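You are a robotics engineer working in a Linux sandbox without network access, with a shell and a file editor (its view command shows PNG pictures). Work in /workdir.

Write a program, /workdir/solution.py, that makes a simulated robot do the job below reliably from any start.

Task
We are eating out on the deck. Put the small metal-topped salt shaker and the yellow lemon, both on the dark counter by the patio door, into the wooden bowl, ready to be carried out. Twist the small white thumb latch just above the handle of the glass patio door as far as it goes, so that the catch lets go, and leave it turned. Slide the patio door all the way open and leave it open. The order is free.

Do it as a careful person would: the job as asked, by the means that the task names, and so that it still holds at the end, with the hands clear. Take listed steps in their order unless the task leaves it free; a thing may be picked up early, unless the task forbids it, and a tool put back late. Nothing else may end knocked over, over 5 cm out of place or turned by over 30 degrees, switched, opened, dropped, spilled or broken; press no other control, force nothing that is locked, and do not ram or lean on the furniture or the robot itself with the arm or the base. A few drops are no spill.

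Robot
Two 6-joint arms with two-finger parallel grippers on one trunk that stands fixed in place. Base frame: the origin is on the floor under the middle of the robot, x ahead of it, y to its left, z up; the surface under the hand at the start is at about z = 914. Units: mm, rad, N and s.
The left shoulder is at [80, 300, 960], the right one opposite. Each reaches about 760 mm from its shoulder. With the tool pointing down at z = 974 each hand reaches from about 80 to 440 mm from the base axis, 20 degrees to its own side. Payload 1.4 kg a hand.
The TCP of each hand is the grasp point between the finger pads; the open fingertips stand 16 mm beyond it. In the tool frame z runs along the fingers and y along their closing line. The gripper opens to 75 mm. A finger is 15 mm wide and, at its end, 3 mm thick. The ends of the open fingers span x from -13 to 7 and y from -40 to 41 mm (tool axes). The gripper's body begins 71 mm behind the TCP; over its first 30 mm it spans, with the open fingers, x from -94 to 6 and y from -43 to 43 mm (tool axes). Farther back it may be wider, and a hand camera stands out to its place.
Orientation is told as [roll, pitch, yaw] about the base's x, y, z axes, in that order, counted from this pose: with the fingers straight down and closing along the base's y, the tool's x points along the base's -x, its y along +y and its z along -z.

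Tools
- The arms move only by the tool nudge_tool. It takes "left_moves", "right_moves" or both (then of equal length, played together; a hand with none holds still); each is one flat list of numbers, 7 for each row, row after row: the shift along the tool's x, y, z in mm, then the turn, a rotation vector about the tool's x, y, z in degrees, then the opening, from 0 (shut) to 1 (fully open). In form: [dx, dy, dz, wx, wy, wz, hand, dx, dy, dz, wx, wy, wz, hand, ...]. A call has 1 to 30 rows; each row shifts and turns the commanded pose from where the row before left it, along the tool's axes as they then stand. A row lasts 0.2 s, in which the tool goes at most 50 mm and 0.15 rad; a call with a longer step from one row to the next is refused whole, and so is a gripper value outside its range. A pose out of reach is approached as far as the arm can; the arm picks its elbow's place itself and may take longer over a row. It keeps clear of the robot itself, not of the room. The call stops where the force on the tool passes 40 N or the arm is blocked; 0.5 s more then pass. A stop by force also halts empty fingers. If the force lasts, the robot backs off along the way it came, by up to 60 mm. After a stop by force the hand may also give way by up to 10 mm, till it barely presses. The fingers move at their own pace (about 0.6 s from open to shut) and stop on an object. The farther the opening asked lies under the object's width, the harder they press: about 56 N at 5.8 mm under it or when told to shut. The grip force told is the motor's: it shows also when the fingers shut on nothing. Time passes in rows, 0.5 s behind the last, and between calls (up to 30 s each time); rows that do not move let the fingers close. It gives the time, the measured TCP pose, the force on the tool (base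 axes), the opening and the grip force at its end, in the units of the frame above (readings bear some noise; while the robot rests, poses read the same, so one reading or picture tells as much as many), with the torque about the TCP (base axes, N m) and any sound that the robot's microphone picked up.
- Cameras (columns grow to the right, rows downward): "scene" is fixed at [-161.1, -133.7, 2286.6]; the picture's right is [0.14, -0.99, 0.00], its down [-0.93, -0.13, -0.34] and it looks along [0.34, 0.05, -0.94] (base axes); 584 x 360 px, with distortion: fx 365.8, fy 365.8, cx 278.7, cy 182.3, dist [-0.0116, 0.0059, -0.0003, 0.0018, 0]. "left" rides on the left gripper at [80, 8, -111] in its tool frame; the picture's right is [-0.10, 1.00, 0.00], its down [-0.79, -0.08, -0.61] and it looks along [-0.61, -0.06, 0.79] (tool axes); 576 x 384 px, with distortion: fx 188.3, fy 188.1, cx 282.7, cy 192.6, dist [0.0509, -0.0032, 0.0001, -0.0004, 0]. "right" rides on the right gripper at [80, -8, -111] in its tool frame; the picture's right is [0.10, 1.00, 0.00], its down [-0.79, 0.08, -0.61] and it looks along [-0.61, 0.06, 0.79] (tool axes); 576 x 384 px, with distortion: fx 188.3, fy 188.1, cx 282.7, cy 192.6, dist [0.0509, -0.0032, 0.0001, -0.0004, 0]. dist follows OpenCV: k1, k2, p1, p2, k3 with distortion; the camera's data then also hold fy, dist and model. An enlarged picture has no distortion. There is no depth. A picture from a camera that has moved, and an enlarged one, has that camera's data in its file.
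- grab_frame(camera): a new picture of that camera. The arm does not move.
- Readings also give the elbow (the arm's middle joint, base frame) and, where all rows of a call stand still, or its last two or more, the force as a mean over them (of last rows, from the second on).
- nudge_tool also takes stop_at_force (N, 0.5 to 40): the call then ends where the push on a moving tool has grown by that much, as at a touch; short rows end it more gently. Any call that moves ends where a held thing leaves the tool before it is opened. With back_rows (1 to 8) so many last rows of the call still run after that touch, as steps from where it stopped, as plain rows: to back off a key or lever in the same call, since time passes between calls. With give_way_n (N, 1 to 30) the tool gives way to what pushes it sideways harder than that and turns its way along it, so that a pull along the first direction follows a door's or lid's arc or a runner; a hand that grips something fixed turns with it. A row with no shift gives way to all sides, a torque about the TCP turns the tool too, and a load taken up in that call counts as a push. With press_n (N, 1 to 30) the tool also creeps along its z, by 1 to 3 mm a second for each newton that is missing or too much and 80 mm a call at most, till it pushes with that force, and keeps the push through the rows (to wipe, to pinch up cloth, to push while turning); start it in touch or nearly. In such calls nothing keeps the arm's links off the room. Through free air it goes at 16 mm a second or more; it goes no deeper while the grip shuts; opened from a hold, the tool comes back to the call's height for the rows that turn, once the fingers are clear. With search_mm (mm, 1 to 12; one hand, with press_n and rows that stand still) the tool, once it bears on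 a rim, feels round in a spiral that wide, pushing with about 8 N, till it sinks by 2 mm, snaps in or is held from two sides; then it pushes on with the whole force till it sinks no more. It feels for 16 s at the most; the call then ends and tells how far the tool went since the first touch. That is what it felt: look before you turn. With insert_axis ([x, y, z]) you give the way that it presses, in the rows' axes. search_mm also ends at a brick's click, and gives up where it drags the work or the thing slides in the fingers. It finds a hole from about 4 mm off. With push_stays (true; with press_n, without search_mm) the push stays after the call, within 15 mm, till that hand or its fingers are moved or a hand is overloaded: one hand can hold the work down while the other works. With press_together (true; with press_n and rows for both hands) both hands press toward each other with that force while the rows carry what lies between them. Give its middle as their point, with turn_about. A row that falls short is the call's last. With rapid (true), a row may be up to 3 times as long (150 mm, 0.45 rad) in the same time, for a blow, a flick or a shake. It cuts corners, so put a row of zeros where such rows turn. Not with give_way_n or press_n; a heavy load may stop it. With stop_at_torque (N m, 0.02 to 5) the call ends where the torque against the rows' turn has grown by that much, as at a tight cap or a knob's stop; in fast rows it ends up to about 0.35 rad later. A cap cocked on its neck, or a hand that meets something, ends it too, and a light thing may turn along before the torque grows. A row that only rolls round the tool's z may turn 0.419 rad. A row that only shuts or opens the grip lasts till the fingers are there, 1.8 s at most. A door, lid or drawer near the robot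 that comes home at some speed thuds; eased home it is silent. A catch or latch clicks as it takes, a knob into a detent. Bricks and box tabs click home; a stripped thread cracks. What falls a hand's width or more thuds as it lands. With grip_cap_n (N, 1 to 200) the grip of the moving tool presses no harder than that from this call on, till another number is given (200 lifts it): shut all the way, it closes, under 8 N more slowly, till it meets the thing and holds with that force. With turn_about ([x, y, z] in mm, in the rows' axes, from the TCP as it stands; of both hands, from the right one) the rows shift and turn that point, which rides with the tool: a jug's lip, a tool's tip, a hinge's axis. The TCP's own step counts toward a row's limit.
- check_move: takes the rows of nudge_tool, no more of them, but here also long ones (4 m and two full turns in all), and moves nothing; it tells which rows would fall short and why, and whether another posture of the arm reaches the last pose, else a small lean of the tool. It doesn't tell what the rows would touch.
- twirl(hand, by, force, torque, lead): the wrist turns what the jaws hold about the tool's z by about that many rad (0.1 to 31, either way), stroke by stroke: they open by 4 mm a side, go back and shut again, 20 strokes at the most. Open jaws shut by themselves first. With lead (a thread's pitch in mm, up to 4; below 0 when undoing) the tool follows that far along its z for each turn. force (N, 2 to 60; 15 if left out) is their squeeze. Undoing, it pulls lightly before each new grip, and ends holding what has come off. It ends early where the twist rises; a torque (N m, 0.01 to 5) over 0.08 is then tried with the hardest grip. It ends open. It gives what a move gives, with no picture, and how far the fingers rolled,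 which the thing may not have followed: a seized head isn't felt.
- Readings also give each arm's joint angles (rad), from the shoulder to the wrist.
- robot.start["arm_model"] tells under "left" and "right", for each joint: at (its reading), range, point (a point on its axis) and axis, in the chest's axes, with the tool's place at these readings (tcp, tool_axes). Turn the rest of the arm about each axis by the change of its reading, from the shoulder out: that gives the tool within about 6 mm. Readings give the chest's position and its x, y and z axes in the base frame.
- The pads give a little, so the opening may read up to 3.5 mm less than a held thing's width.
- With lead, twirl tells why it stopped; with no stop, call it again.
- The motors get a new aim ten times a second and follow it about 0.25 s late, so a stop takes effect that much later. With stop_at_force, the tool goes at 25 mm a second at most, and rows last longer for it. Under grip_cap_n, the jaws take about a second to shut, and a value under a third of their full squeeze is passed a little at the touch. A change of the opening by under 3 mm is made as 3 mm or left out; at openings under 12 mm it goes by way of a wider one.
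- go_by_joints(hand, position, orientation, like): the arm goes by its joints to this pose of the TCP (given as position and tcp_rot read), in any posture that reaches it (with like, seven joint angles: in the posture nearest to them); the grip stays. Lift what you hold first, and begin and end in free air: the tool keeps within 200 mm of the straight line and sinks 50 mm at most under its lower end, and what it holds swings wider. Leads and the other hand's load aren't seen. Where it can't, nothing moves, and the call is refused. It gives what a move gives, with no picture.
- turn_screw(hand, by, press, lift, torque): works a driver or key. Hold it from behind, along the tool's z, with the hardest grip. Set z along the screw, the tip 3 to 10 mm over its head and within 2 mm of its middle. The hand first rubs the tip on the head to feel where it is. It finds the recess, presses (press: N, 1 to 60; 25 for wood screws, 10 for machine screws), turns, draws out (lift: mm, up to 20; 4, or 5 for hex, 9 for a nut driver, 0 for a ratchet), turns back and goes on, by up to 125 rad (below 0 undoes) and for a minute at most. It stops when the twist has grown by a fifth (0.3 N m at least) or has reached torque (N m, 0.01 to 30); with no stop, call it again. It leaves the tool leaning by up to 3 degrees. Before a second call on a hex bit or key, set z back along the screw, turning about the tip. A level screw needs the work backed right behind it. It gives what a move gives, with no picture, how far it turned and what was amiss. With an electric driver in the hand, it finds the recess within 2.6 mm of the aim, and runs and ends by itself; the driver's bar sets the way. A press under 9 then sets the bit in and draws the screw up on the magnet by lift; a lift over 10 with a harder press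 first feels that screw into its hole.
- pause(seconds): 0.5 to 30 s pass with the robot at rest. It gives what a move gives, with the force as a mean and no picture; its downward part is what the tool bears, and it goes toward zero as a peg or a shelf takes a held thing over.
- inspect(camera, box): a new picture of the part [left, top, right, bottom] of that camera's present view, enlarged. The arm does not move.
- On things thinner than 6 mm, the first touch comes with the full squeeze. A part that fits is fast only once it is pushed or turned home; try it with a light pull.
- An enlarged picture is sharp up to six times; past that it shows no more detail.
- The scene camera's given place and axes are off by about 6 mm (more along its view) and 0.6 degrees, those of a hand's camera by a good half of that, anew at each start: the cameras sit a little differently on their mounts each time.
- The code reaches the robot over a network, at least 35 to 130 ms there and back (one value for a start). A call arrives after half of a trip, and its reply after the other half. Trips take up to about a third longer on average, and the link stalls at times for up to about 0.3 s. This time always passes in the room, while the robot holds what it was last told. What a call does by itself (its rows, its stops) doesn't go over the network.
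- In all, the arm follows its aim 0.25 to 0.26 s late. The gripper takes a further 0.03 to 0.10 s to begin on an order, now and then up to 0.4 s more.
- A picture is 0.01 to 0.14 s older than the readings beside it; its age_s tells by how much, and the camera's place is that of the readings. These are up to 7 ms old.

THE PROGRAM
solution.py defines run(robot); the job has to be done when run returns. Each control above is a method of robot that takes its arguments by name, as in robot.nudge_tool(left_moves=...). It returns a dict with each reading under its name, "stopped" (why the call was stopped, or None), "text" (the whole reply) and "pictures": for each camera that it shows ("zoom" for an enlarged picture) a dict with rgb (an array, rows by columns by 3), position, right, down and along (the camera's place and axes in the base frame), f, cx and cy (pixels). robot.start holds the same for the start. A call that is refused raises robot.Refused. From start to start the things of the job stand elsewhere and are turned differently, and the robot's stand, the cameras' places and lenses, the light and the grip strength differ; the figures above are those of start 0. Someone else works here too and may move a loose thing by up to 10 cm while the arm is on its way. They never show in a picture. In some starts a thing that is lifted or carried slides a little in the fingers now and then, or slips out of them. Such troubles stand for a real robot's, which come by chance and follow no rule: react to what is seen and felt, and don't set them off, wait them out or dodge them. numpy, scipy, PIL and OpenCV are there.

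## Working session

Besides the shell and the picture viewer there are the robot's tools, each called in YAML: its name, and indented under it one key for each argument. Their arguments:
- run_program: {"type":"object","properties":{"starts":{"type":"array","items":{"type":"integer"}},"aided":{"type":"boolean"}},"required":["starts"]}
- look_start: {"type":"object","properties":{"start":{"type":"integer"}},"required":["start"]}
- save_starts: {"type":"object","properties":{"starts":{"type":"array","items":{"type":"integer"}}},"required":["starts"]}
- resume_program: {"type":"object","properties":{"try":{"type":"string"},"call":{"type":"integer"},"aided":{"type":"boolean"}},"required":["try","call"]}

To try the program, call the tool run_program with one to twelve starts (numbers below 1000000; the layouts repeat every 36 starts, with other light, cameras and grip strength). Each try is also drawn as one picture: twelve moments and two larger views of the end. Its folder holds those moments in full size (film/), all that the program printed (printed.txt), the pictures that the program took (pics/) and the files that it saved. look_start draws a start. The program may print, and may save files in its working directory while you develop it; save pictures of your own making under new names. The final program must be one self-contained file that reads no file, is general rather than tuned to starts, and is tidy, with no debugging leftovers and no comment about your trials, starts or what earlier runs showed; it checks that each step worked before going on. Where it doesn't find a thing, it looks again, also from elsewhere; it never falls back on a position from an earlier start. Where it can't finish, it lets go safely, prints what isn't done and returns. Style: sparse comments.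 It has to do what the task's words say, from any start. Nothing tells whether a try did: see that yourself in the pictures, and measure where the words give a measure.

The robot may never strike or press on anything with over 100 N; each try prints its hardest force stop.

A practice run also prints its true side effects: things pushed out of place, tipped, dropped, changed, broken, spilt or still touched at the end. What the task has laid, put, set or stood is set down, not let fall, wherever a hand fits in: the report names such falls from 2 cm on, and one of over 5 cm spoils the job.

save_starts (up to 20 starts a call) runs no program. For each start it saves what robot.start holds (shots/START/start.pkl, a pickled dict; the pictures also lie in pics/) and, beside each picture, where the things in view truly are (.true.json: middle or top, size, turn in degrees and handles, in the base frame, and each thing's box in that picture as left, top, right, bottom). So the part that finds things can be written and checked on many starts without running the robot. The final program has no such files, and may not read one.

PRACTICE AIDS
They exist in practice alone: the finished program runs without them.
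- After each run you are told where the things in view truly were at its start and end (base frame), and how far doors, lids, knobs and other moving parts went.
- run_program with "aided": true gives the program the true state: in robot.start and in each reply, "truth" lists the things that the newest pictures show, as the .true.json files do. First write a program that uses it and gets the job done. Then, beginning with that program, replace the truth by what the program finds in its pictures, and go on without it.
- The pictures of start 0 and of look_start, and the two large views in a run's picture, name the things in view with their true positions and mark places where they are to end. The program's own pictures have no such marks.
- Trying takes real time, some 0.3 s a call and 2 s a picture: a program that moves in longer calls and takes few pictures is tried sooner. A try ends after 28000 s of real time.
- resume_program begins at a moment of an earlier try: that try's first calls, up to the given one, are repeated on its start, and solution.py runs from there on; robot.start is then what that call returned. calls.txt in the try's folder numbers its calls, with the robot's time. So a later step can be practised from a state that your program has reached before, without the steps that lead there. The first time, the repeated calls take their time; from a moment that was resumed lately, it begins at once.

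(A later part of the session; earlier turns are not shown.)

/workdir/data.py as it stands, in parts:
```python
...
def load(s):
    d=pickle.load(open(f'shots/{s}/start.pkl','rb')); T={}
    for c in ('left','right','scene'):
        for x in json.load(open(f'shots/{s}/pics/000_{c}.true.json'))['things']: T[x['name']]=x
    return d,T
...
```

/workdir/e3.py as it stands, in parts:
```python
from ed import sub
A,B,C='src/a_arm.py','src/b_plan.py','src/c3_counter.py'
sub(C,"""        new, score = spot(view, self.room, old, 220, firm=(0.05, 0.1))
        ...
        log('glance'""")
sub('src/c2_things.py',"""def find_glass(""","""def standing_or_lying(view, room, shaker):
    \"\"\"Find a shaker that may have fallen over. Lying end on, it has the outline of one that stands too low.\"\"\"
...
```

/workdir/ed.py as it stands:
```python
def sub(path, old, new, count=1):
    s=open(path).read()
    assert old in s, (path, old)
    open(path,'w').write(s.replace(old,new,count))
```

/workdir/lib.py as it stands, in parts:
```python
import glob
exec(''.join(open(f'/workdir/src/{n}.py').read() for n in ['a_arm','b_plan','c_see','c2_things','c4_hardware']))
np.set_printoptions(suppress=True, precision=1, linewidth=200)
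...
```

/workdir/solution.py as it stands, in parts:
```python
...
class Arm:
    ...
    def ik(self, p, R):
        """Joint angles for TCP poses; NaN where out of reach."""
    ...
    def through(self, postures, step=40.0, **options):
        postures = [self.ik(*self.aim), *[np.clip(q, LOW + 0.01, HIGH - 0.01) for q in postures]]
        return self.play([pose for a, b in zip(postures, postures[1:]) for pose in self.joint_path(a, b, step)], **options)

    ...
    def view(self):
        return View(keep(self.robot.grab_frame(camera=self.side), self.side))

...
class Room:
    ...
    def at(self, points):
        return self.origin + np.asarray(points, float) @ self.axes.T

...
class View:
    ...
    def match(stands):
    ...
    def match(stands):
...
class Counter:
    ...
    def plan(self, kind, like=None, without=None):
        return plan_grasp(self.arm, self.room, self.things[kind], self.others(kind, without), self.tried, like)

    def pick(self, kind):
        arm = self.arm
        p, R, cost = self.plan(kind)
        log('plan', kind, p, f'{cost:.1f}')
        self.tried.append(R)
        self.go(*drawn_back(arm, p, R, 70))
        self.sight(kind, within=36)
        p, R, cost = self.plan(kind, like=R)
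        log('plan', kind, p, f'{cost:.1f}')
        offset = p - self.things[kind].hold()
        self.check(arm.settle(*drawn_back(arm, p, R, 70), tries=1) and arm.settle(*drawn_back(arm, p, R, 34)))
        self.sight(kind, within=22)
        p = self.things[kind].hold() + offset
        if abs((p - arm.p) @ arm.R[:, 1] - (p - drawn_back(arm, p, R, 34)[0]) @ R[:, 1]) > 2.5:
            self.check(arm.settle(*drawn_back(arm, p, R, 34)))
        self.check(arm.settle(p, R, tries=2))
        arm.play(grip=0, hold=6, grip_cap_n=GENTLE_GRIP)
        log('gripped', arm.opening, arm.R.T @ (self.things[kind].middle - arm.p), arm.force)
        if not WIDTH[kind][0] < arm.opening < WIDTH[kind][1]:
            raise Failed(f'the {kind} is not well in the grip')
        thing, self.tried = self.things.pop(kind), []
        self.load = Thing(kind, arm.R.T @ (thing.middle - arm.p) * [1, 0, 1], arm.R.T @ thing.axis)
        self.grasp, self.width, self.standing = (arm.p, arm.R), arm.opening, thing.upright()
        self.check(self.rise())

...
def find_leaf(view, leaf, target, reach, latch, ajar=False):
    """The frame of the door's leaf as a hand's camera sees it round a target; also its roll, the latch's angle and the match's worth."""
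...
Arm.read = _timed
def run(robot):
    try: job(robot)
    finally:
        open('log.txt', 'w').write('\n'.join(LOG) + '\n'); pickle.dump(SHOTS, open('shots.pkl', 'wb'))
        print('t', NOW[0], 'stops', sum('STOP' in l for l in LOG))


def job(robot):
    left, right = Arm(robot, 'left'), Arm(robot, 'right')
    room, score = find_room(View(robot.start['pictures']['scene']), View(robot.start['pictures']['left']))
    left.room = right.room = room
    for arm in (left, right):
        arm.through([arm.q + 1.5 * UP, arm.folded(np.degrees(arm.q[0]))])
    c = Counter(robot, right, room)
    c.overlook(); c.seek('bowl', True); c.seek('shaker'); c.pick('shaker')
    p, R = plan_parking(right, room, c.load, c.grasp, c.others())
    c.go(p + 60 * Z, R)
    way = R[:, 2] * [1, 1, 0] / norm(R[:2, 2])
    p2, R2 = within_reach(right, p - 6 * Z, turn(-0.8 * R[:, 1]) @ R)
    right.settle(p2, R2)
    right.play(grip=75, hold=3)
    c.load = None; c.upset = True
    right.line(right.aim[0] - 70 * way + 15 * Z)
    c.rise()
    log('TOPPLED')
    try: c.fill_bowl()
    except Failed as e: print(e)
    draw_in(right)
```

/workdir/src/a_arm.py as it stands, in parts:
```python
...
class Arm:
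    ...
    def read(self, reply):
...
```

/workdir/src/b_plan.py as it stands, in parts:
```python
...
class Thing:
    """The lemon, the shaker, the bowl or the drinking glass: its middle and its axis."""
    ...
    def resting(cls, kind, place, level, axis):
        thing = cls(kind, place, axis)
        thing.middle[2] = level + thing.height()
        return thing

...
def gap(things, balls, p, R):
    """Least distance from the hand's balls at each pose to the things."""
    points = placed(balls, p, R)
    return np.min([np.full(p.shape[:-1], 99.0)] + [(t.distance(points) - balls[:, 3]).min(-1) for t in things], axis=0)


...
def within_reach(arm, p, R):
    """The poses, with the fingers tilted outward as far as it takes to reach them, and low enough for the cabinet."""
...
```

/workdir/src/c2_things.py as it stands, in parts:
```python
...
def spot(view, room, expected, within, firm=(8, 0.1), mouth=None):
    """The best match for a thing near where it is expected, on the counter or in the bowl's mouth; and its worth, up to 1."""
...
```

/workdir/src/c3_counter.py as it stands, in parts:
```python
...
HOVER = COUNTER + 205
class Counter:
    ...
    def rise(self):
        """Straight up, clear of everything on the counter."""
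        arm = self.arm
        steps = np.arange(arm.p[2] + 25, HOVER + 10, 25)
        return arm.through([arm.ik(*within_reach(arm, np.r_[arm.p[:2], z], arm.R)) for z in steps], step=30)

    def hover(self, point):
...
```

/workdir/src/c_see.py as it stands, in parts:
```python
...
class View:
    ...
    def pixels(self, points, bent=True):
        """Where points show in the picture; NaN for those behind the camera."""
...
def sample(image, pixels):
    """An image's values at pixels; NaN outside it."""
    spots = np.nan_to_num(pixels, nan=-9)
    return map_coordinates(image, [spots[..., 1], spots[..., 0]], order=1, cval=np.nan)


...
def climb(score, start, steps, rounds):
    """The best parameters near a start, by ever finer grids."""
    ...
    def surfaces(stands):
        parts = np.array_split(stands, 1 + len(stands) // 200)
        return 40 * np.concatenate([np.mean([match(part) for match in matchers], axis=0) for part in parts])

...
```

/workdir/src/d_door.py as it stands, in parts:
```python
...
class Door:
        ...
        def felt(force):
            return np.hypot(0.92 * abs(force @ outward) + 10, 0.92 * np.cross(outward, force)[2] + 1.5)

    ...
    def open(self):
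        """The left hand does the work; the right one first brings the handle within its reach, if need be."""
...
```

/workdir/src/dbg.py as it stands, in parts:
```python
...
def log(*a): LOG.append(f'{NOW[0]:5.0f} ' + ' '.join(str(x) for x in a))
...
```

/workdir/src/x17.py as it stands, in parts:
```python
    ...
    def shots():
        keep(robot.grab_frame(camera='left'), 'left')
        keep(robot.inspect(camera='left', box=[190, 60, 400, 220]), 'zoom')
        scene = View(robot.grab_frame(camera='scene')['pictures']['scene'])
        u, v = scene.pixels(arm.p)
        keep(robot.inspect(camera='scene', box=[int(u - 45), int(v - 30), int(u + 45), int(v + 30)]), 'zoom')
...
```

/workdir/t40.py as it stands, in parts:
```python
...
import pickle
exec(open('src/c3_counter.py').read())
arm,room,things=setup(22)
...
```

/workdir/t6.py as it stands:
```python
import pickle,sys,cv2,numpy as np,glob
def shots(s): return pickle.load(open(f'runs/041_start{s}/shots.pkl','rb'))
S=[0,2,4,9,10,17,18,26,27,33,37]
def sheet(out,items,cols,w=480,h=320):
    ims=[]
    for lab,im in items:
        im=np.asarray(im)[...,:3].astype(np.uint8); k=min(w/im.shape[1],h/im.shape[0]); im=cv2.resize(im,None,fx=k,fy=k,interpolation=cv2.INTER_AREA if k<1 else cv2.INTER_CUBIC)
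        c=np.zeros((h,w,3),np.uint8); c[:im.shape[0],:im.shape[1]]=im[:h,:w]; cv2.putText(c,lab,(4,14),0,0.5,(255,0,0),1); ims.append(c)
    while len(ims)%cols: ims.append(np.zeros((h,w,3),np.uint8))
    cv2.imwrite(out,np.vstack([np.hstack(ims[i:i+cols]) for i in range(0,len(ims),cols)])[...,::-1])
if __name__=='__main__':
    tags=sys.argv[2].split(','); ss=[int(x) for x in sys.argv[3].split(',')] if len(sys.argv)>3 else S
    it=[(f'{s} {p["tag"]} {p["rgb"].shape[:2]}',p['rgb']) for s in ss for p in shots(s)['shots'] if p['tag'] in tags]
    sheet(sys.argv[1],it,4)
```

```bash
cd /workdir && cat shm.py; python3 - <<'E'
import pickle,cv2,numpy as np
ims=[]
for s in (2038,3024,3025,3026,3027,3032,3034,3035,3036):
    S=pickle.load(open(f'runs/061_start{s}/shots.pkl','rb')); ims.append(cv2.resize(S[-1]['rgb'][40:340,100:476],None,fx=1.2,fy=1.2))
im=np.vstack([np.hstack(ims[i:i+3]) for i in (0,3,6)]); cv2.imwrite('v/a.png',im[...,::-1])
E
```

```text
import sys,pickle
from t6 import sheet
it=[]
for a in sys.argv[1:]:
    r,idx=a.split(':'); d=pickle.load(open(f'runs/{r[:3]}_start{r[4:]}/shots.pkl','rb'))
    it+=[(r+' '+d[i]['tag'],d[i]['rgb']) for i in eval(f'[{idx}]')]
sheet('v/a.png',it,3,480,320)
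```

View /workdir/v/a.png

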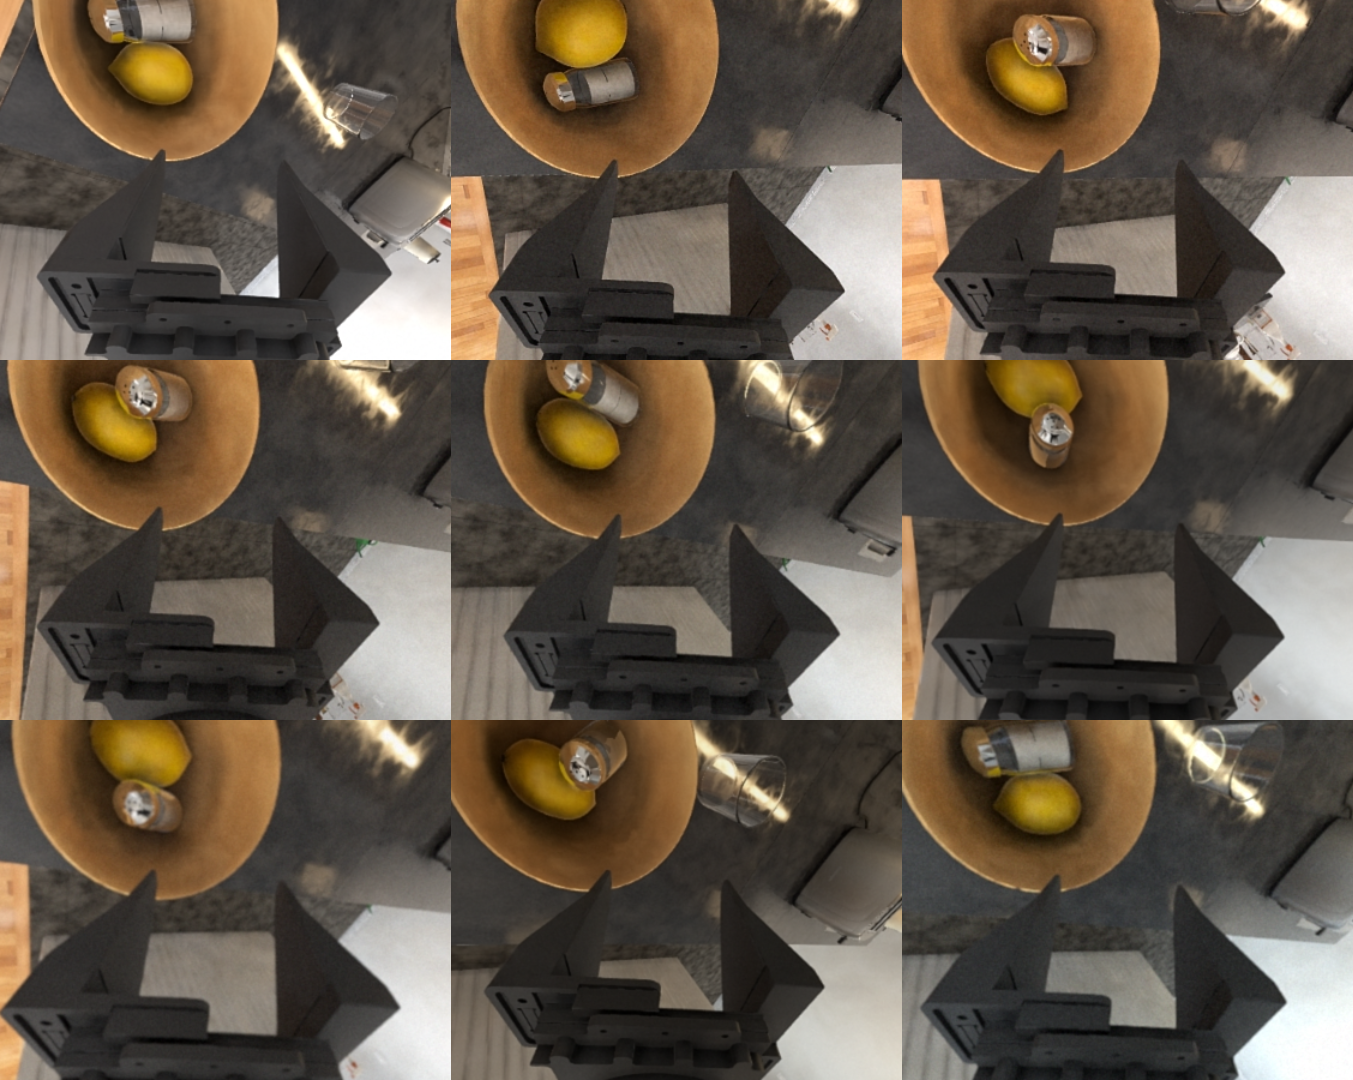

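```bash
cd /workdir && python3 - <<'E'
import pickle,cv2,numpy as np,re
ims=[]
for s in (2038,3024,3025,3026,3027,3032,3034,3035,3036):
    L=open(f'runs/061_start{s}/log.txt').read().splitlines()
    i=[k for k,l in enumerate(L) if 'sight shaker' in l][-2]; n=int(L[i-1].split()[2])
    S=pickle.load(open(f'runs/061_start{s}/shots.pkl','rb')); ims.append(cv2.resize(S[n]['rgb'][20:300,100:476],None,fx=1.0,fy=1.0))
im=np.vstack([np.hstack(ims[i:i+3]) for i in (0,3,6)]); cv2.imwrite('v/a.png',im[...,::-1])
E
```

```text
(no output)
```

View /workdir/v/a.png

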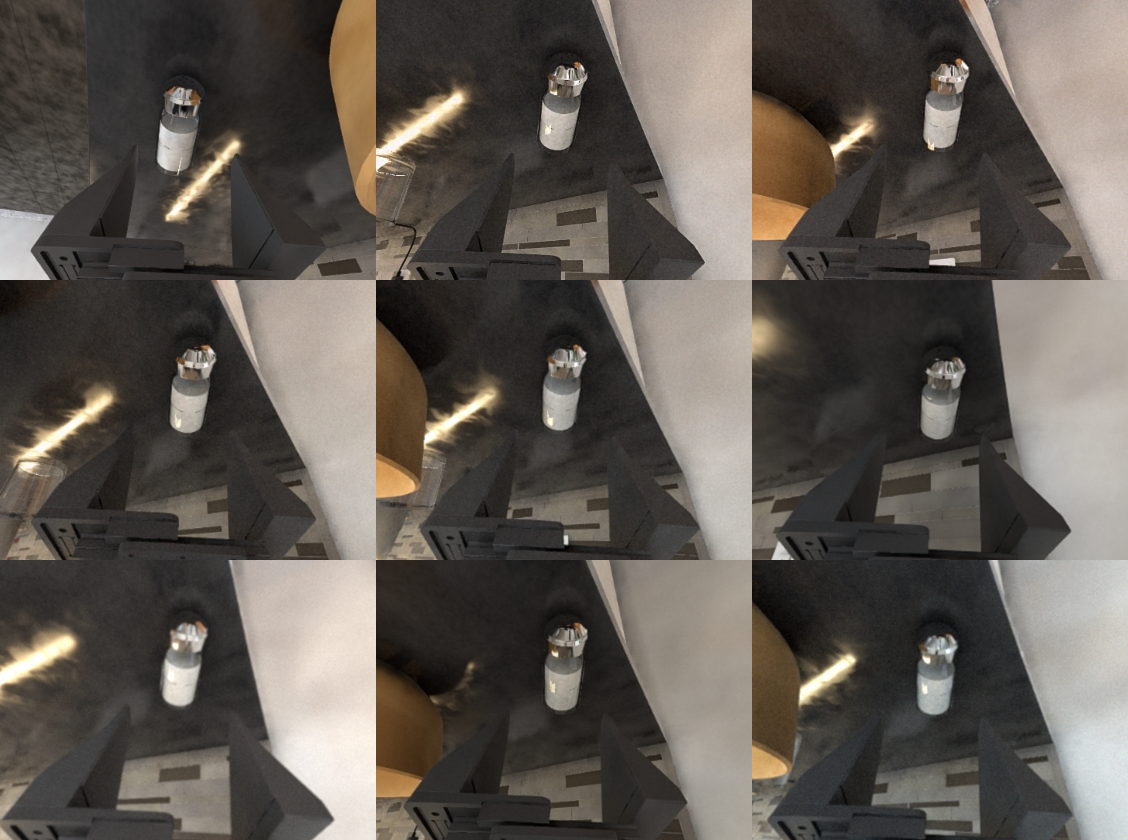

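```bash
cd /workdir; cat src/d_door.py
```

```text
LATCH_HOLD, LATCH_TURN = np.array([0, 0, 1122.0]), 50
BAR, BAR_DEPTH, TRAVEL = np.array([-49.0, 35.0, 980.0]), 18.0, 740.0
STEADY_LEAD, FLEX, LOOSE_GRIP = 0.16, 0.37, 28


def draw_in(arm):
    return arm.through([arm.folded(np.degrees(arm.q[0]))])


def face(arm, leaf, target, latch, ajar=False):
    """Bring the hand before a point of the door's leaf and see the leaf from there."""
    R = tool(leaf.heading, 90)
    q = arm.ik(leaf.at(target - 130 * X), R)
    if not arm.through([arm.folded(np.degrees(arm.q[0])), arm.folded(np.degrees(q[0])), q], grip=55):
        raise Failed('the way to the door is blocked')
    arm.sync()
    fits = []
    for aside in (0, -45, 45):
        guess = Room(leaf.at(aside * Y), leaf.heading)
        if aside:
            arm.line(guess.at(target - 140 * X))
        fits.append(find_leaf(arm.view(), guess, target, 45 if ajar else 60, latch, ajar))
        log('leaf', arm.side, leaf.local(fits[-1][0].origin), np.array(fits[-1][1:]).round(2).tolist())
        seen, _, angle, score = max(fits, key=lambda fit: fit[-1])
        if score > (0.55 if len(fits) < 3 else 0.42):
            return seen, angle
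    raise Failed("the door's handle is nowhere to be seen")


def close_in(arm, leaf, latch):
    """See the leaf again from just before the latch; gives its frame and the roll that sets the hand level."""
    arm.settle(leaf.at(LATCH_HOLD - 62 * X), tool(leaf.heading, 90), tries=2)
    seen, roll, angle, score = find_leaf(arm.view(), leaf, LATCH_HOLD, 12, latch)
    log('near', leaf.local(seen.origin), f'roll {roll:.1f} latch {angle} {score:.2f}')
    if score < 0.35:
        raise Failed("the door's handle is not where it was")
    return seen, roll


def twist_latch(arm, leaf, angle):
    """Grip the latch's paddle as it stands and roll the hand about its pivot up to its stop; tells whether it clicked."""
    def pose(degrees, back):
        about = turn(-np.radians(degrees) * leaf.into)
        return leaf.at(LATCH_PIVOT - back * X) + about @ (LATCH_HOLD - LATCH_PIVOT), about @ tool(leaf.heading, 90)

    def turned():
        return -np.degrees(Rotation.from_matrix(arm.R @ tool(leaf.heading, 90).T).as_rotvec() @ leaf.into)

    leaf, roll = close_in(arm, leaf, angle)
    first = angle + roll
    arm.play(grip=29, hold=1)
    arm.settle(*pose(first, 46))
    arm.play(hold=12, press_n=4)
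    depth = -leaf.local(arm.p)[0]
    log('touch', leaf.local(arm.p), arm.force, arm.stopped)
    arm.line(*pose(first, depth + 2))
    arm.play(grip=0, hold=4, grip_cap_n=HARD_GRIP)
    if not 9 < arm.opening < 17:
        raise Failed('the latch is not in the grip')
    log('latch grip', arm.opening, leaf.local(arm.p), turned())
    aim = LATCH_TURN + roll
    arm.play([pose(degrees, depth + 2) for degrees in np.linspace(first, aim, 14)[1:]])
    clicked = 'click' in arm.text
    log('latch', turned(), arm.torque, 'click' in arm.text, arm.stopped, arm.opening)
    while aim - turned() < 7 and aim < LATCH_TURN + 25:
        aim += 3
        arm.play([pose(aim, depth + 2)])
        clicked |= 'click' in arm.text
        log('latch', aim, turned(), arm.torque, 'click' in arm.text, arm.stopped, arm.opening)
    arm.line(*pose(turned() + 1, depth + 2))
    arm.play(grip=29, hold=3)
    arm.line(arm.aim[0] - 70 * leaf.into, step=15)
    return clicked


def undo_latch(arm, room):
    """Turn the latch till it is seen to stand at its stop; gives the door's frame as the hand saw it."""
    leaf, angle = face(arm, room, LATCH_HOLD, 0)
    for _ in range(4):
        try:
            clicked = twist_latch(arm, leaf, angle if angle > 6 else 0)
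        except Failed as trouble:
            clicked = False
            print(f'Trying again: {trouble}.')
            arm.play(grip=29, hold=3)
            arm.line(arm.aim[0] - 60 * leaf.into, step=15)
        arm.line(leaf.at(LATCH_HOLD - 110 * X), tool(leaf.heading, 90), grip=55)
        leaf, _, angle, score = find_leaf(arm.view(), leaf, LATCH_HOLD, 20, LATCH_TURN)
        log('latch seen', angle, f'{score:.2f}')
        if angle >= LATCH_TURN - (18 if clicked else 4):
            return leaf
    raise Failed('the latch would not turn')


def bar_pose(room, bar, slant):
    R = tool(room.heading + slant, 90)
    return bar + BAR_DEPTH * R[..., 2], R


def slant_of(arm, room):
    z = room.axes.T @ arm.R[:, 2]
    return np.degrees(np.arctan2(z[1], z[0]))


def best_slant(arm, room, bar, side):
    """The hand's slant to the door that lines it up best with the slide, so that the soft wrist bears little."""
    beside_jamb = side > 0 and room.local(bar)[1] < 150
    slants = side * np.arange(30.0, 48.0 if beside_jamb else 71.0)
    worth = abs(slants)
    for ahead in (0, 80):
        q = arm.ik(*bar_pose(room, bar + ahead * room.along, slants))
        worth = worth - 60 * np.maximum(1.1 - np.nan_to_num(q[:, 2]), 0) - 1000 * np.maximum(abs(q[:, 4] + 0.05) - 1.42, 0)
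    return slants[np.argmax(worth)]


def feel_plate(arm, leaf):
    """With the fingers wide round the handle's bar, touch the plate behind it; gives the leaf's frame at that depth."""
    arm.play(grip=70, hold=1)
    arm.settle(leaf.at(BAR), tool(leaf.heading, 90), tries=2)
    arm.play(hold=15, press_n=4)
    beyond = leaf.local(arm.p)[0] + FINGERTIP
    log('plate', leaf.local(arm.p), arm.force, arm.stopped)
    if abs(beyond) > 24:
        raise Failed("the door's handle is not where it was")
    return Room(leaf.at(beyond * X), leaf.heading)


def take_bar(arm, room, bar, slant):
    """With the fingers round the bar, turn the hand to a slant and grip; gives the bar's place as felt."""
    start = slant_of(arm, room)
    arm.play(grip=LOOSE_GRIP, hold=3)
    arm.line(*bar_pose(room, bar, start))
    arm.play([bar_pose(room, bar, s) for s in np.linspace(start, slant, int(abs(slant - start) / 6) + 2)[1:]])
    arm.sync()
    arm.play(grip=0, hold=4, grip_cap_n=HARD_GRIP)
    log('bar', slant, arm.opening, room.local(arm.p), room.local(arm.aim[0]), slant_of(arm, room).round())
    if not 10 < arm.opening < 24:
        raise Failed('the handle is not in the grip')
    across = arm.R[:, 1] * [1, 1, 0]
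    return bar + across * ((arm.p - bar) @ across)


class Door:
    """The sliding door: how far it is open, the force that it needs, and the most that a stroke may be felt to take."""

    def __init__(self, left, right, room):
        self.left, self.right, self.room = left, right, room
        self.travel, self.need, self.most, self.preload = 0.0, 21.0, 41.0, 1.0

    def heave(self, arm, room, bar, side):
        """Move the door on by a finger's width; tells whether the stroke got as far as its full force.

        The arm can keep up only STEADY_LEAD at its first joint. Leaning across the track spares that joint;
        where this isn't enough, the door gets a preload and a short tug instead of a steady pull."""
        def felt(force):
            return np.hypot(0.92 * abs(force @ outward) + 10, 0.92 * np.cross(outward, force)[2] + 1.5)

        def posture(force):
            p = arm.p + FLEX * (force + arm.force) @ room.along * room.along
            q = arm.ik(np.r_[p[:2], room.at(BAR)[2]], tool(room.heading + slant_of(arm, room), 90))
            return np.clip((q if np.isfinite(q).all() else arm.q) + give @ force, LOW + 0.01, HIGH - 0.01)

        outward, give = (bar - arm.base) * [1, 1, 0] / norm((bar - arm.base)[:2]), arm.give(arm.q, bar)
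        ways = [room.along + side * across * room.into for across in np.arange(0.15, 0.66, 0.05)]
        for force in (self.need + 2.5) * np.array(ways):
            if self.most < 46 and give[0] @ force < STEADY_LEAD + 0.01 and felt(force) < self.most - 1.5:
                self.info = f'glide k{abs(force @ room.into) / (self.need + 2.5):.2f}'
                arm.through([posture(force)], step=22, hold=2)
                return True
        way = ways[0]
        steady = posture(way * self.preload * min(self.need, (STEADY_LEAD - 0.01) / (give[0] @ way)))
        peak = max(pull for pull in np.arange(20, min(self.need + 12, max(39, self.most - 8)), 0.5) if felt(pull * way) < self.most)
        tug = posture(peak * way)
        ramp = arm.joint_path(arm.ik(*arm.aim), steady, 25) + [arm.fk(steady)] * 2
        self.info = f'tug {peak:.1f}'
        arm.play(ramp + arm.joint_path(steady, tug, 140) + [arm.fk(tug)] * 2 + arm.joint_path(tug, steady, 140), rapid=True)
        row = re.search(r'row (\d+)', arm.stopped or '')
        early = row and int(row[1]) <= len(ramp) and self.preload > 0.4
        log('   ramp', len(ramp), 'preload', round(self.preload, 2), 'EARLY' if early else '')
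        self.preload = min(self.preload * (0.8 if early else 1.02), 1)
        return not early

    def slide(self, arm, room, bar, side, until):
        """Lead the gripped handle along its track, pulling (side -1) or pushing (side 1), while this grip serves."""
        held, first, farthest, idle = arm.R.T @ (bar - arm.p), self.travel, self.travel, 0
        while self.travel < until and idle < 3:
            off = abs(slant_of(arm, room) - best_slant(arm, room, bar, side))
            if self.travel > first + 40 and (off > 12 or abs(arm.q[4]) > 1.48 or arm.q[2] < 0.6):
                break
            whole, stop = self.heave(arm, room, bar, side), arm.stopped or ''
            if stop:
                arm.sync()
            if arm.opening < 8:
                raise Failed('the handle slipped from the grip')
            bar = arm.p + arm.R @ held + FLEX * (arm.force @ room.along) * room.along
            bar[2] = room.at(BAR)[2]
            moved = room.local(bar)[1] - BAR[1] - self.travel
            self.travel += moved
            log(f'{self.travel:.0f} s{slant_of(arm, room):.0f} need{self.need:.1f} {self.info} d{moved:.1f}', (room.axes.T @ arm.force).round(), arm.torque, arm.opening, self.most, stop[11:50], arm.text[arm.text.find('heard'):][:20] if 'heard' in arm.text else '')
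            if whole:
                idle, farthest = (idle + (self.most > 42), farthest) if self.travel < farthest + 2.5 else (0, self.travel)
                self.adapt(moved, 'force' in stop)
        for _ in range(2):
            arm.through([arm.q], step=25)
        return bar, idle >= 3

    def adapt(self, moved, too_hard):
        """Set the next stroke's force by what the last one did."""
        if self.need > 30 and moved < 6:
            self.most = min(self.most + (2 if moved < 3 else not too_hard), 49 if self.travel > TRAVEL - 30 else 54)
        elif too_hard:
            self.most = max(self.most - 1, 39)
        self.need = min(self.need + np.interp(moved, [2, 8, 16, 30], [2, 0.3, 0, -1.5]), 34)

    def work(self, arm, until):
        """Take the handle with one hand and move it so far along the track, or until it goes no farther."""
        ajar = bool(self.travel > 10)
        leaf, _ = face(arm, Room(self.room.at(self.travel * Y) * [1, 1, 0], self.room.heading), BAR, LATCH_TURN, ajar)
        try:
            leaf = feel_plate(arm, leaf)
            room, bar = Room(leaf.at(-self.travel * Y), leaf.heading), leaf.at(BAR)
            arm.line(*bar_pose(room, bar, 0))
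            middle, stuck = room.local(arm.base)[1] - BAR[1] + 10, False
            while not stuck and self.travel < until:
                side = 1 if self.travel > middle - 15 else -1
                bar = take_bar(arm, room, bar, 0)
                bar = take_bar(arm, room, bar, best_slant(arm, room, bar, side))
                bar, stuck = self.slide(arm, room, bar, side, until if side > 0 else middle)
        finally:
            log('end', self.travel)
            arm.play(grip=max(36, arm.grip), hold=3)
            arm.line(arm.aim[0] - 60 * arm.aim[1][:, 2])
            arm.line(arm.aim[0] - 60 * leaf.into)
            draw_in(arm)

    def open(self):
        """The left hand does the work; the right one first brings the handle within its reach, if need be."""
        x, y, _ = self.room.local(self.left.base) - BAR
        handover = y - np.sqrt(max(660**2 - x**2, 285**2))
        for _ in range(5):
            try:
                if np.hypot(x, y - self.travel) > 686 and self.travel < handover:
                    self.work(self.right, handover)
                self.right.through([self.right.folded(np.degrees(self.right.q[0])), self.right.folded(self.room.heading - 40)])
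                self.work(self.left, np.inf)
                if self.travel > TRAVEL - 30:
                    return
            except Failed as trouble:
                print(f'Trying again: {trouble}.')
                log('TROUBLE', trouble)
        raise Failed(f'the door got only {self.travel:.0f} mm open')
```

```bash
cd /workdir && cat src/c_see.py src/c4_hardware.py
```

```text
def balanced(rgb):
    """A picture without its colour cast, judged by the nearly grey parts."""
    spots = rgb[::4, ::4].reshape(-1, 3)
    hues = np.log(spots[(spots.min(-1) > 15) & (spots.max(-1) < 245)] + 2)
    hues -= hues.mean(-1, keepdims=True)
    cast = np.zeros(3, np.float32)
    for within in (0.35, 0.2, 0.12):
        cast = np.median(np.vstack([cast, hues[norm(hues - cast) < within]]), axis=0)
    return rgb / np.exp(cast)


class View:
    """A picture and its camera."""

    def __init__(self, picture):
        self.rgb = balanced(np.asarray(picture['rgb'], np.float32)[..., :3])
        self.size = np.array(self.rgb.shape[1::-1])
        self.position = np.array(picture['position'], float)
        self.axes = np.array([picture[name] for name in ('right', 'down', 'along')], float)
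        self.focal = np.array([picture['f'], picture.get('fy') or picture['f']], float)
        self.centre = np.array([picture['cx'], picture['cy']], float)
        self.dist = np.array(picture['dist'] if picture.get('dist') is not None else np.zeros(5), float)

    def pixels(self, points, bent=True):
        """Where points show in the picture; NaN for those behind the camera."""
        seen = (points - self.position) @ self.axes.T
        x, y = np.moveaxis(seen[..., :2] / np.where(seen[..., 2:] > 5, seen[..., 2:], np.nan), -1, 0)
        k1, k2, p1, p2, _ = self.dist * bent
        r2 = np.minimum(x * x + y * y, 6)
        bulge = 1 + k1 * r2 + k2 * r2 * r2
        x, y = x * bulge + 2 * p1 * x * y + p2 * (r2 + 2 * x * x), y * bulge + 2 * p2 * x * y + p1 * (r2 + 2 * y * y)
        return np.stack([x, y], -1) * self.focal + self.centre

    def rays(self, pixels):
        matrix = np.array([[self.focal[0], 0, self.centre[0]], [0, self.focal[1], self.centre[1]], [0, 0, 1]])
        flat = cv2.undistortPoints(np.array(pixels, float).reshape(-1, 1, 2), matrix, self.dist)[:, 0]
        return np.c_[flat, np.ones(len(flat))] @ self.axes

    def ground(self, pixels, height):
        """The points at a height that these pixels show."""
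        rays = self.rays(pixels)
        return self.position + rays * (height - self.position[2]) / rays[:, 2:]


def sample(image, pixels):
    """An image's values at pixels; NaN outside it."""
    spots = np.nan_to_num(pixels, nan=-9)
    return map_coordinates(image, [spots[..., 1], spots[..., 0]], order=1, cval=np.nan)


def grid(*spans):
    return np.stack(np.meshgrid(*spans), -1).reshape(-1, len(spans))


def climb(score, start, steps, rounds):
    """The best parameters near a start, by ever finer grids."""
    around = grid(*[np.arange(-2, 3)] * len(start))
    for fineness in 0.6 ** np.arange(rounds):
        tries = start + around * steps * fineness
        scores = score(tries)
        start = tries[np.argmax(scores)]
    return start, scores.max()


# The room in the door's frame. Surfaces: two opposite corners and the look. Edges: two ends and the whiter or redder side.
SURFACES = [((-1800, -345, 0), (-30, 1300, 0), 'wood'), ((-1400, -2000, 0), (-600, -345, 0), 'dark'),
            ((-640, -1500, 914), (-25, -374, 914), 'dark'), ((-620, -374, 60), (-25, -374, 890), 'white'),
            ((-10, -376, 0), (-10, -80, 2400), 'white'), ((10, -100, 0), (10, 38, 2400), 'white'),
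            ((12, 38, 0), (12, 720, 110), 'white'), ((-30, -345, 0), (12, 1300, 0), 'white'),
            ((12, 38, 110), (12, 720, 2000), 'glass'), ((-20, -1500, 914), (-20, -376, 1403), 'tiles'),
            ((-360, -497, 1378), (-20, -497, 2400), 'white'), ((-360, -1500, 1378), (-360, -497, 2400), 'white')]
WHITE_EDGES = [((10, 38, 200), (10, 38, 880), -Y), ((10, 38, 1100), (10, 38, 1700), -Y),
               ((-620, -372, 914), (-330, -372, 914), Y), ((-330, -372, 914), (-40, -372, 914), Y),
               ((-25, -400, 914), (-25, -750, 914), Z), ((-20, -376, 930), (-20, -376, 1380), Y),
               ((-20, -390, 1403), (-20, -500, 1403), Z),
               ((-360, -510, 1378), (-360, -900, 1378), Z), ((-350, -497, 1378), (-30, -497, 1378), Z)]
RED_EDGES = [((-30, -300, 0), (-30, 700, 0), -X), ((-1100, -345, 0), (-60, -345, 0), Y)]


def shades(rgb):
    """How white and how red each pixel is."""
    return rgb.min(-1) / np.percentile(rgb.min(-1), 90), (rgb[..., 0] - rgb[..., 2]) / (rgb[..., 0] + 40)


def surface_matcher(view, in_hand):
    """A function that tells how well a picture's colours fit stands of the robot in the room (x, y, the door's heading)."""
    def match(stands):
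        axes = turn(np.radians(stands[:, 2:]) * Z)
        eyes, ways = np.float32(view.position @ axes + stands * [1, 1, 0])[:, None], np.float32(rays @ axes)
        nearest, fit = np.full(ways.shape[:2], np.inf, np.float32), np.zeros(ways.shape[:2])
        for low, high, look in SURFACES:
            flat, *others = np.argsort(np.subtract(high, low))
            depth = (low[flat] - eyes[..., flat]) / ways[..., flat]
            hit = (depth > 0) & (depth < nearest)
            for axis in others:
                place = eyes[..., axis] + depth * ways[..., axis]
                hit &= (place > low[axis]) & (place < high[axis])
            nearest, fit = np.where(hit, depth, nearest), np.where(hit, looks[look], fit)
        return fit.mean(-1)

    pixels = grid(*[np.arange(10, size, 20) for size in view.size])
    fingers = (pixels[:, 1] > 0.4 * view.size[1]) & (abs(pixels[:, 0] / view.size[0] - 0.5) < 0.28)
    trunk = np.all(abs(view.ground(pixels, 890)[:, :2] - [20, 0]) < [150, 440], axis=-1)
    pixels = pixels[~(fingers if in_hand else trunk)]
    rays = view.rays(pixels)
    light, red = [sample(cv2.GaussianBlur(image, (0, 0), 3.3), pixels) for image in shades(view.rgb)]
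    wood = np.clip((red - 0.15) / 0.15, 0, 1)
    white, dark = np.clip((light - 0.35) / 0.25, 0, 1) * (1 - wood), np.clip((0.55 - light) / 0.2, 0, 1) * (1 - wood)
    looks = {'wood': 2 * wood - 1 + 0.7 * dark, 'white': 2 * white - 1 + 0.3 * dark, 'dark': 1.6 * dark - 1,
             'glass': 0.4 - white, 'tiles': 0.4 - wood - 3 * np.clip(light - 0.7, 0, 0.3)}
    return match


def edge_matcher(view, reach, count):
    """A function that counts the room's edges that a picture shows, for such stands."""
    def match(stands):
        axes, total = np.swapaxes(turn(np.radians(stands[:, 2:]) * Z), 1, 2), 0
        for image, edges in zip(images, (WHITE_EDGES, RED_EDGES)):
            points = (np.concatenate([np.linspace(a, b, count) for a, b, _ in edges]) - stands[:, None] * [1, 1, 0]) @ axes
            sides = reach * np.repeat([side for *_, side in edges], count, axis=0) @ axes
            more, less = [sample(image, view.pixels(points + way * sides)) for way in (1, -1)]
            total += np.nan_to_num(np.clip((more - less) / 0.3, -1, 1)).sum(-1) / count
        return total

    images = [cv2.GaussianBlur(image, (0, 0), 0.3 + reach / 16) for image in shades(view.rgb)]
    return match


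def find_room(scene, *hands):
    """The door's frame, roughly by the surfaces in all pictures, then by the scene's edges; and its worth, over 1 if good."""
    def surfaces(stands):
        parts = np.array_split(stands, 1 + len(stands) // 200)
        return 40 * np.concatenate([np.mean([match(part) for match in matchers], axis=0) for part in parts])

    matchers = [surface_matcher(view, view is not scene) for view in (scene, *hands)]
    coarse, fine, finest = [edge_matcher(scene, reach, count) for reach, count in ((26, 8), (16, 10), (8, 14))]
    stands = grid(np.arange(-850, -420, 50.0), np.arange(-100, 330, 50.0), np.arange(-90, 91, 6.0))
    stands = stands[np.argmax(surfaces(stands))] + grid(*[np.arange(-150, 151, 20.0)] * 2, np.arange(-12, 13, 2.4))
    stands = np.array([climb(fine, stand, [8, 8, 1], 2)[0] for stand in stands[np.argsort(-coarse(stands) - surfaces(stands))[:12]]])
    stand, edges = climb(finest, stands[np.argmax(fine(stands) + surfaces(stands))], [5, 5, 0.6], 3)
    room = Room(turn(np.radians(stand[2]) * Z) @ (stand * [-1, -1, 0]), stand[2])
    return room, min(edges / 3, surfaces(stand[None])[0] / 11)


# Edges of the door's leaf: two ends, the lighter side, the number of points. The first shows only while it is shut.
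LEAF_EDGES = [((6, -35, 850), (6, -35, 1220), Y, 24), ((19, 34, 850), (19, 34, 1220), -Y, 24),
              ((0, -17, 885), (0, -17, 1163), Y, 24), ((0, 17, 885), (0, 17, 1163), -Y, 24),
              ((0, -14, 1168), (0, 14, 1168), -Z, 7), ((0, -14, 880), (0, 14, 880), Z, 7)]
PADDLE_EDGES = [((-17, -6.5, -32), (-17, -6.5, 4), Y, 8), ((-17, 6.5, -32), (-17, 6.5, 4), -Y, 8),
                ((-17, -4, 8), (-17, 4, 8), -Z, 4), ((-17, -4, -35), (-17, 4, -35), Z, 4)]
BOW = np.array([[-8, 5, 1073], [-15, 10, 1068], [-25, 17, 1056], [-34, 23, 1040], [-43, 30, 1020], [-51, 35, 990.0]])
LATCH_PIVOT = np.array([0, 0, 1140.0])


def edge_points(edges):
    return (np.concatenate([np.linspace(a, b, count) for a, b, _, count in edges]),
            np.concatenate([[side] * count for *_, side, count in edges]))


def paddle_points(angle):
    points, sides = (part @ turn(np.radians(angle) * X) for part in edge_points(PADDLE_EDGES))
    return points + LATCH_PIVOT, sides


def bow_points(eye):
    bow = np.vstack([BOW, BOW[-2::-1] * [1, 1, -1] + 2 * BOW[-1] * Z])
    middles = np.concatenate([np.linspace(a, b, 3)[:2] for a, b in zip(bow, bow[1:])])
    sides = np.cross(np.gradient(middles, axis=0), middles - eye)
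    sides /= norm(sides)[:, None]
    return np.vstack([middles - 7.5 * sides, middles + 7.5 * sides]), np.vstack([sides, -sides])


def find_leaf(view, leaf, target, reach, latch, ajar=False):
    """The frame of the door's leaf as a hand's camera sees it round a target; also its roll, the latch's angle and the match's worth."""
    grey = np.log(view.rgb.mean(-1) + 10)
    parts = edge_points(LEAF_EDGES[ajar:]), bow_points(leaf.local(view.position)), paddle_points(latch)
    points, sides = map(np.concatenate, zip(*parts))
    shown = np.isfinite(sample(grey, view.pixels(leaf.at(points)))) & (abs(points[:, 2] - target[2]) < 160)
    ray = target - leaf.local(view.position)
    ways = np.array([ray / ray[0], Y, Z])

    def scorer(width, points=points[shown], sides=sides[shown]):
        def score(fits):
            rolls, shifts = turn(fits[:, 3:] / 100 * X), target + fits[:, None, :3] @ ways
            light, dark = [sample(image, view.pixels(leaf.at((points - target + way * sides) @ rolls + shifts))) for way in (width, -width)]
            return np.nan_to_num(np.tanh((light - dark) / 0.08)).mean(-1)

        image = cv2.GaussianBlur(grey, (0, 0), max(0.5 * width * view.focal[0] / norm(ray), 0.6))
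        return score

    spans = [np.linspace(-share * reach, share * reach, count) for share, count in ((0.8, 7), (1, 31), (0.8, 13))]
    fits = grid(*spans, np.arange(-10, 11, 4.0))
    rough = np.concatenate([scorer(3.5)(part) for part in np.array_split(fits, 8)])
    fits = np.array([climb(scorer(2.5), fit, [5, 1.3, 2.5, 1.3], 2)[0] for fit in fits[np.argsort(-rough)[:10]]])
    fit, score = climb(scorer(1.5), fits[np.argmax(scorer(1.5)(fits))], [2, 0.7, 1, 0.7], 3)
    latch = max(range(0, 60, 2), key=lambda angle: scorer(2, *paddle_points(angle))(fit[None])[0])
    return Room(leaf.at(fit[:3] @ ways), leaf.heading), np.degrees(fit[3] / 100), latch, score
```

```bash
cd /workdir && cat > final.py <<'E'
import re, ast
parts = 'a_arm b_plan c_see c2_things c3_counter c4_hardware d_door e_main'.split()
s = ''.join(open(f'/workdir/src/{n}.py').read() for n in parts)
s = ''.join(l for l in s.splitlines(True) if not re.match(r'\s*(log\(|self\.info = )', l))
s = re.sub(r"keep\((\S+\.(?:grab_frame|inspect)\([^()]*\)), ([\w.']+)\)", r"\1['pictures'][\2]", s)
for old, new in [('p, R, cost = self.plan(', 'p, R, _ = self.plan('), ('leaf, _, angle, score = find_leaf(', 'leaf, _, angle, _ = find_leaf('),
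                 ('seen, roll, angle, score = find_leaf(', 'seen, roll, _, score = find_leaf('), ('def job(robot)', 'def run(robot)')]:
    assert old in s, old
    s = s.replace(old, new)
assert not re.search(r'(?<![.\w])(log|keep)\(|pickle|truth|open\(\'', s)
tree = ast.parse(s)
for f in ast.walk(tree):
    if isinstance(f, ast.FunctionDef):
        names = [n for n in ast.walk(f) if isinstance(n, ast.Name)]
        unused = ({n.id for n in names if isinstance(n.ctx, ast.Store)} | {a.arg for a in f.args.args}) - {n.id for n in names if isinstance(n.ctx, ast.Load)} - {'_', 'self'}
        if unused: print('unused in', f.name, unused)
for name in set(re.findall(r'^(?:\s*def |class )(\w+)', s, re.M)) | set(re.findall(r'\b[A-Z][A-Z_]+\b', s)):
    if len(re.findall(rf'\b{name}\b', s)) < 2: print('once:', name)
open('/workdir/solution.py', 'w').write(s)
print(len(s.splitlines()), 'lines, longest', max(map(len, s.splitlines())))
E
python3 final.py; awk 'length>130 {print FILENAME": "FNR": "length}' solution.py; grep -n "pictures'\]" solution.py
```

```text
once: MORPH_ELLIPSE
once: run
1248 lines, longest 140
solution.py: 365: 131
solution.py: 376: 140
solution.py: 561: 133
solution.py: 663: 135
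solution.py: 946: 137
solution.py: 957: 140
solution.py: 1133: 132
163:        return View(self.robot.grab_frame(camera=self.side)['pictures'][self.side])
722:        scene = View(self.robot.start['pictures']['scene'])
730:            view = View(self.robot.inspect(camera='scene', box=box)['pictures']['zoom'])
1212:    pictures = robot.start['pictures']
1219:            fits.append(find_room(View(robot.grab_frame(camera='scene')['pictures']['scene']), arms[0].view()))
```

```bash
cd /workdir && for n in 365 376 561 663 946 957 1133; do sed -n ${n}p solution.py; done
```

```text
            steps = [np.minimum(out, clear)[:, None] * side + (44 + up) * Z for out, up in ((44, 50), (38, 26), (30, 10), (24, 0))]
    passing = np.min([gap([bowl], hand, *within_reach(arm, place, R)) for place in [places[:, 0] + 22 * Z, *places.swapaxes(0, 1)]], axis=0)
    stands = np.array([climb(fine, stand, [8, 8, 1], 2)[0] for stand in stands[np.argsort(-coarse(stands) - surfaces(stands))[:12]]])
    standing, lying = [spot(view, room, Thing.resting('shaker', shaker.middle, level, axis), 220, firm=(0.05, 0.1)) for axis in (Z, X)]
    """The frame of the door's leaf as a hand's camera sees it round a target; also its roll, the latch's angle and the match's worth."""
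            light, dark = [sample(image, view.pixels(leaf.at((points - target + way * sides) @ rolls + shifts))) for way in (width, -width)]
        peak = max(pull for pull in np.arange(20, min(self.need + 12, max(39, self.most - 8)), 0.5) if felt(pull * way) < self.most)
```

```bash
cd /workdir && python3 - <<'E'
from ed import sub
sub('src/b_plan.py','''            steps = [np.minimum(out, clear)[:, None] * side + (44 + up) * Z for out, up in ((44, 50), (38, 26), (30, 10), (24, 0))]
''','''            steps = [np.minimum(out, clear)[:, None] * side + up * Z for out, up in ((44, 94), (38, 70), (30, 54), (24, 44))]
''')
sub('src/b_plan.py','''    passing = np.min([gap([bowl], hand, *within_reach(arm, place, R)) for place in [places[:, 0] + 22 * Z, *places.swapaxes(0, 1)]], axis=0)
''','''    passed = [places[:, 0] + 22 * Z, *places.swapaxes(0, 1)]
    passing = np.min([gap([bowl], hand, *within_reach(arm, place, R)) for place in passed], axis=0)
''')
sub('src/c_see.py','''    stands = np.array([climb(fine, stand, [8, 8, 1], 2)[0] for stand in stands[np.argsort(-coarse(stands) - surfaces(stands))[:12]]])
''','''    stands = stands[np.argsort(-coarse(stands) - surfaces(stands))[:12]]
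    stands = np.array([climb(fine, stand, [8, 8, 1], 2)[0] for stand in stands])
''')
sub('src/c2_things.py','''    standing, lying = [spot(view, room, Thing.resting('shaker', shaker.middle, level, axis), 220, firm=(0.05, 0.1)) for axis in (Z, X)]
''','''    guesses = [Thing.resting('shaker', shaker.middle, level, axis) for axis in (Z, X)]
    standing, lying = [spot(view, room, guess, 220, firm=(0.05, 0.1)) for guess in guesses]
''')
sub('src/c4_hardware.py','''"""The frame of the door's leaf as a hand's camera sees it round a target; also its roll, the latch's angle and the match's worth."""''',
'''"""The leaf's frame as a hand's camera sees it round a target; also its roll, the latch's angle and the match's worth."""''')
sub('src/c4_hardware.py','''            light, dark = [sample(image, view.pixels(leaf.at((points - target + way * sides) @ rolls + shifts))) for way in (width, -width)]
''','''            light, dark = [sample(image, view.pixels(leaf.at((points - target + way * sides) @ rolls + shifts)))
                           for way in (width, -width)]
''')
sub('src/d_door.py','''        peak = max(pull for pull in np.arange(20, min(self.need + 12, max(39, self.most - 8)), 0.5) if felt(pull * way) < self.most)
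''','''        pulls = np.arange(20, min(self.need + 12, max(39, self.most - 8)), 0.5)
        peak = max((pull for pull in pulls if felt(pull * way) < self.most), default=20)
''')
sub('src/c3_counter.py','''        steps = np.arange(arm.p[2] + 25, HOVER + 10, 25)
        return arm.through([arm.ik(*within_reach(arm, np.r_[arm.p[:2], z], arm.R)) for z in steps], step=30)
''','''        postures = [arm.ik(*within_reach(arm, np.r_[arm.p[:2], z], arm.R)) for z in np.arange(arm.p[2] + 25, HOVER + 10, 25)]
        return arm.through([q for q in postures if np.isfinite(q).all()], step=30)
''')
E
python3 final.py; cp solution.py fin_062.py
```

```text
once: run
once: MORPH_ELLIPSE
1253 lines, longest 130
```

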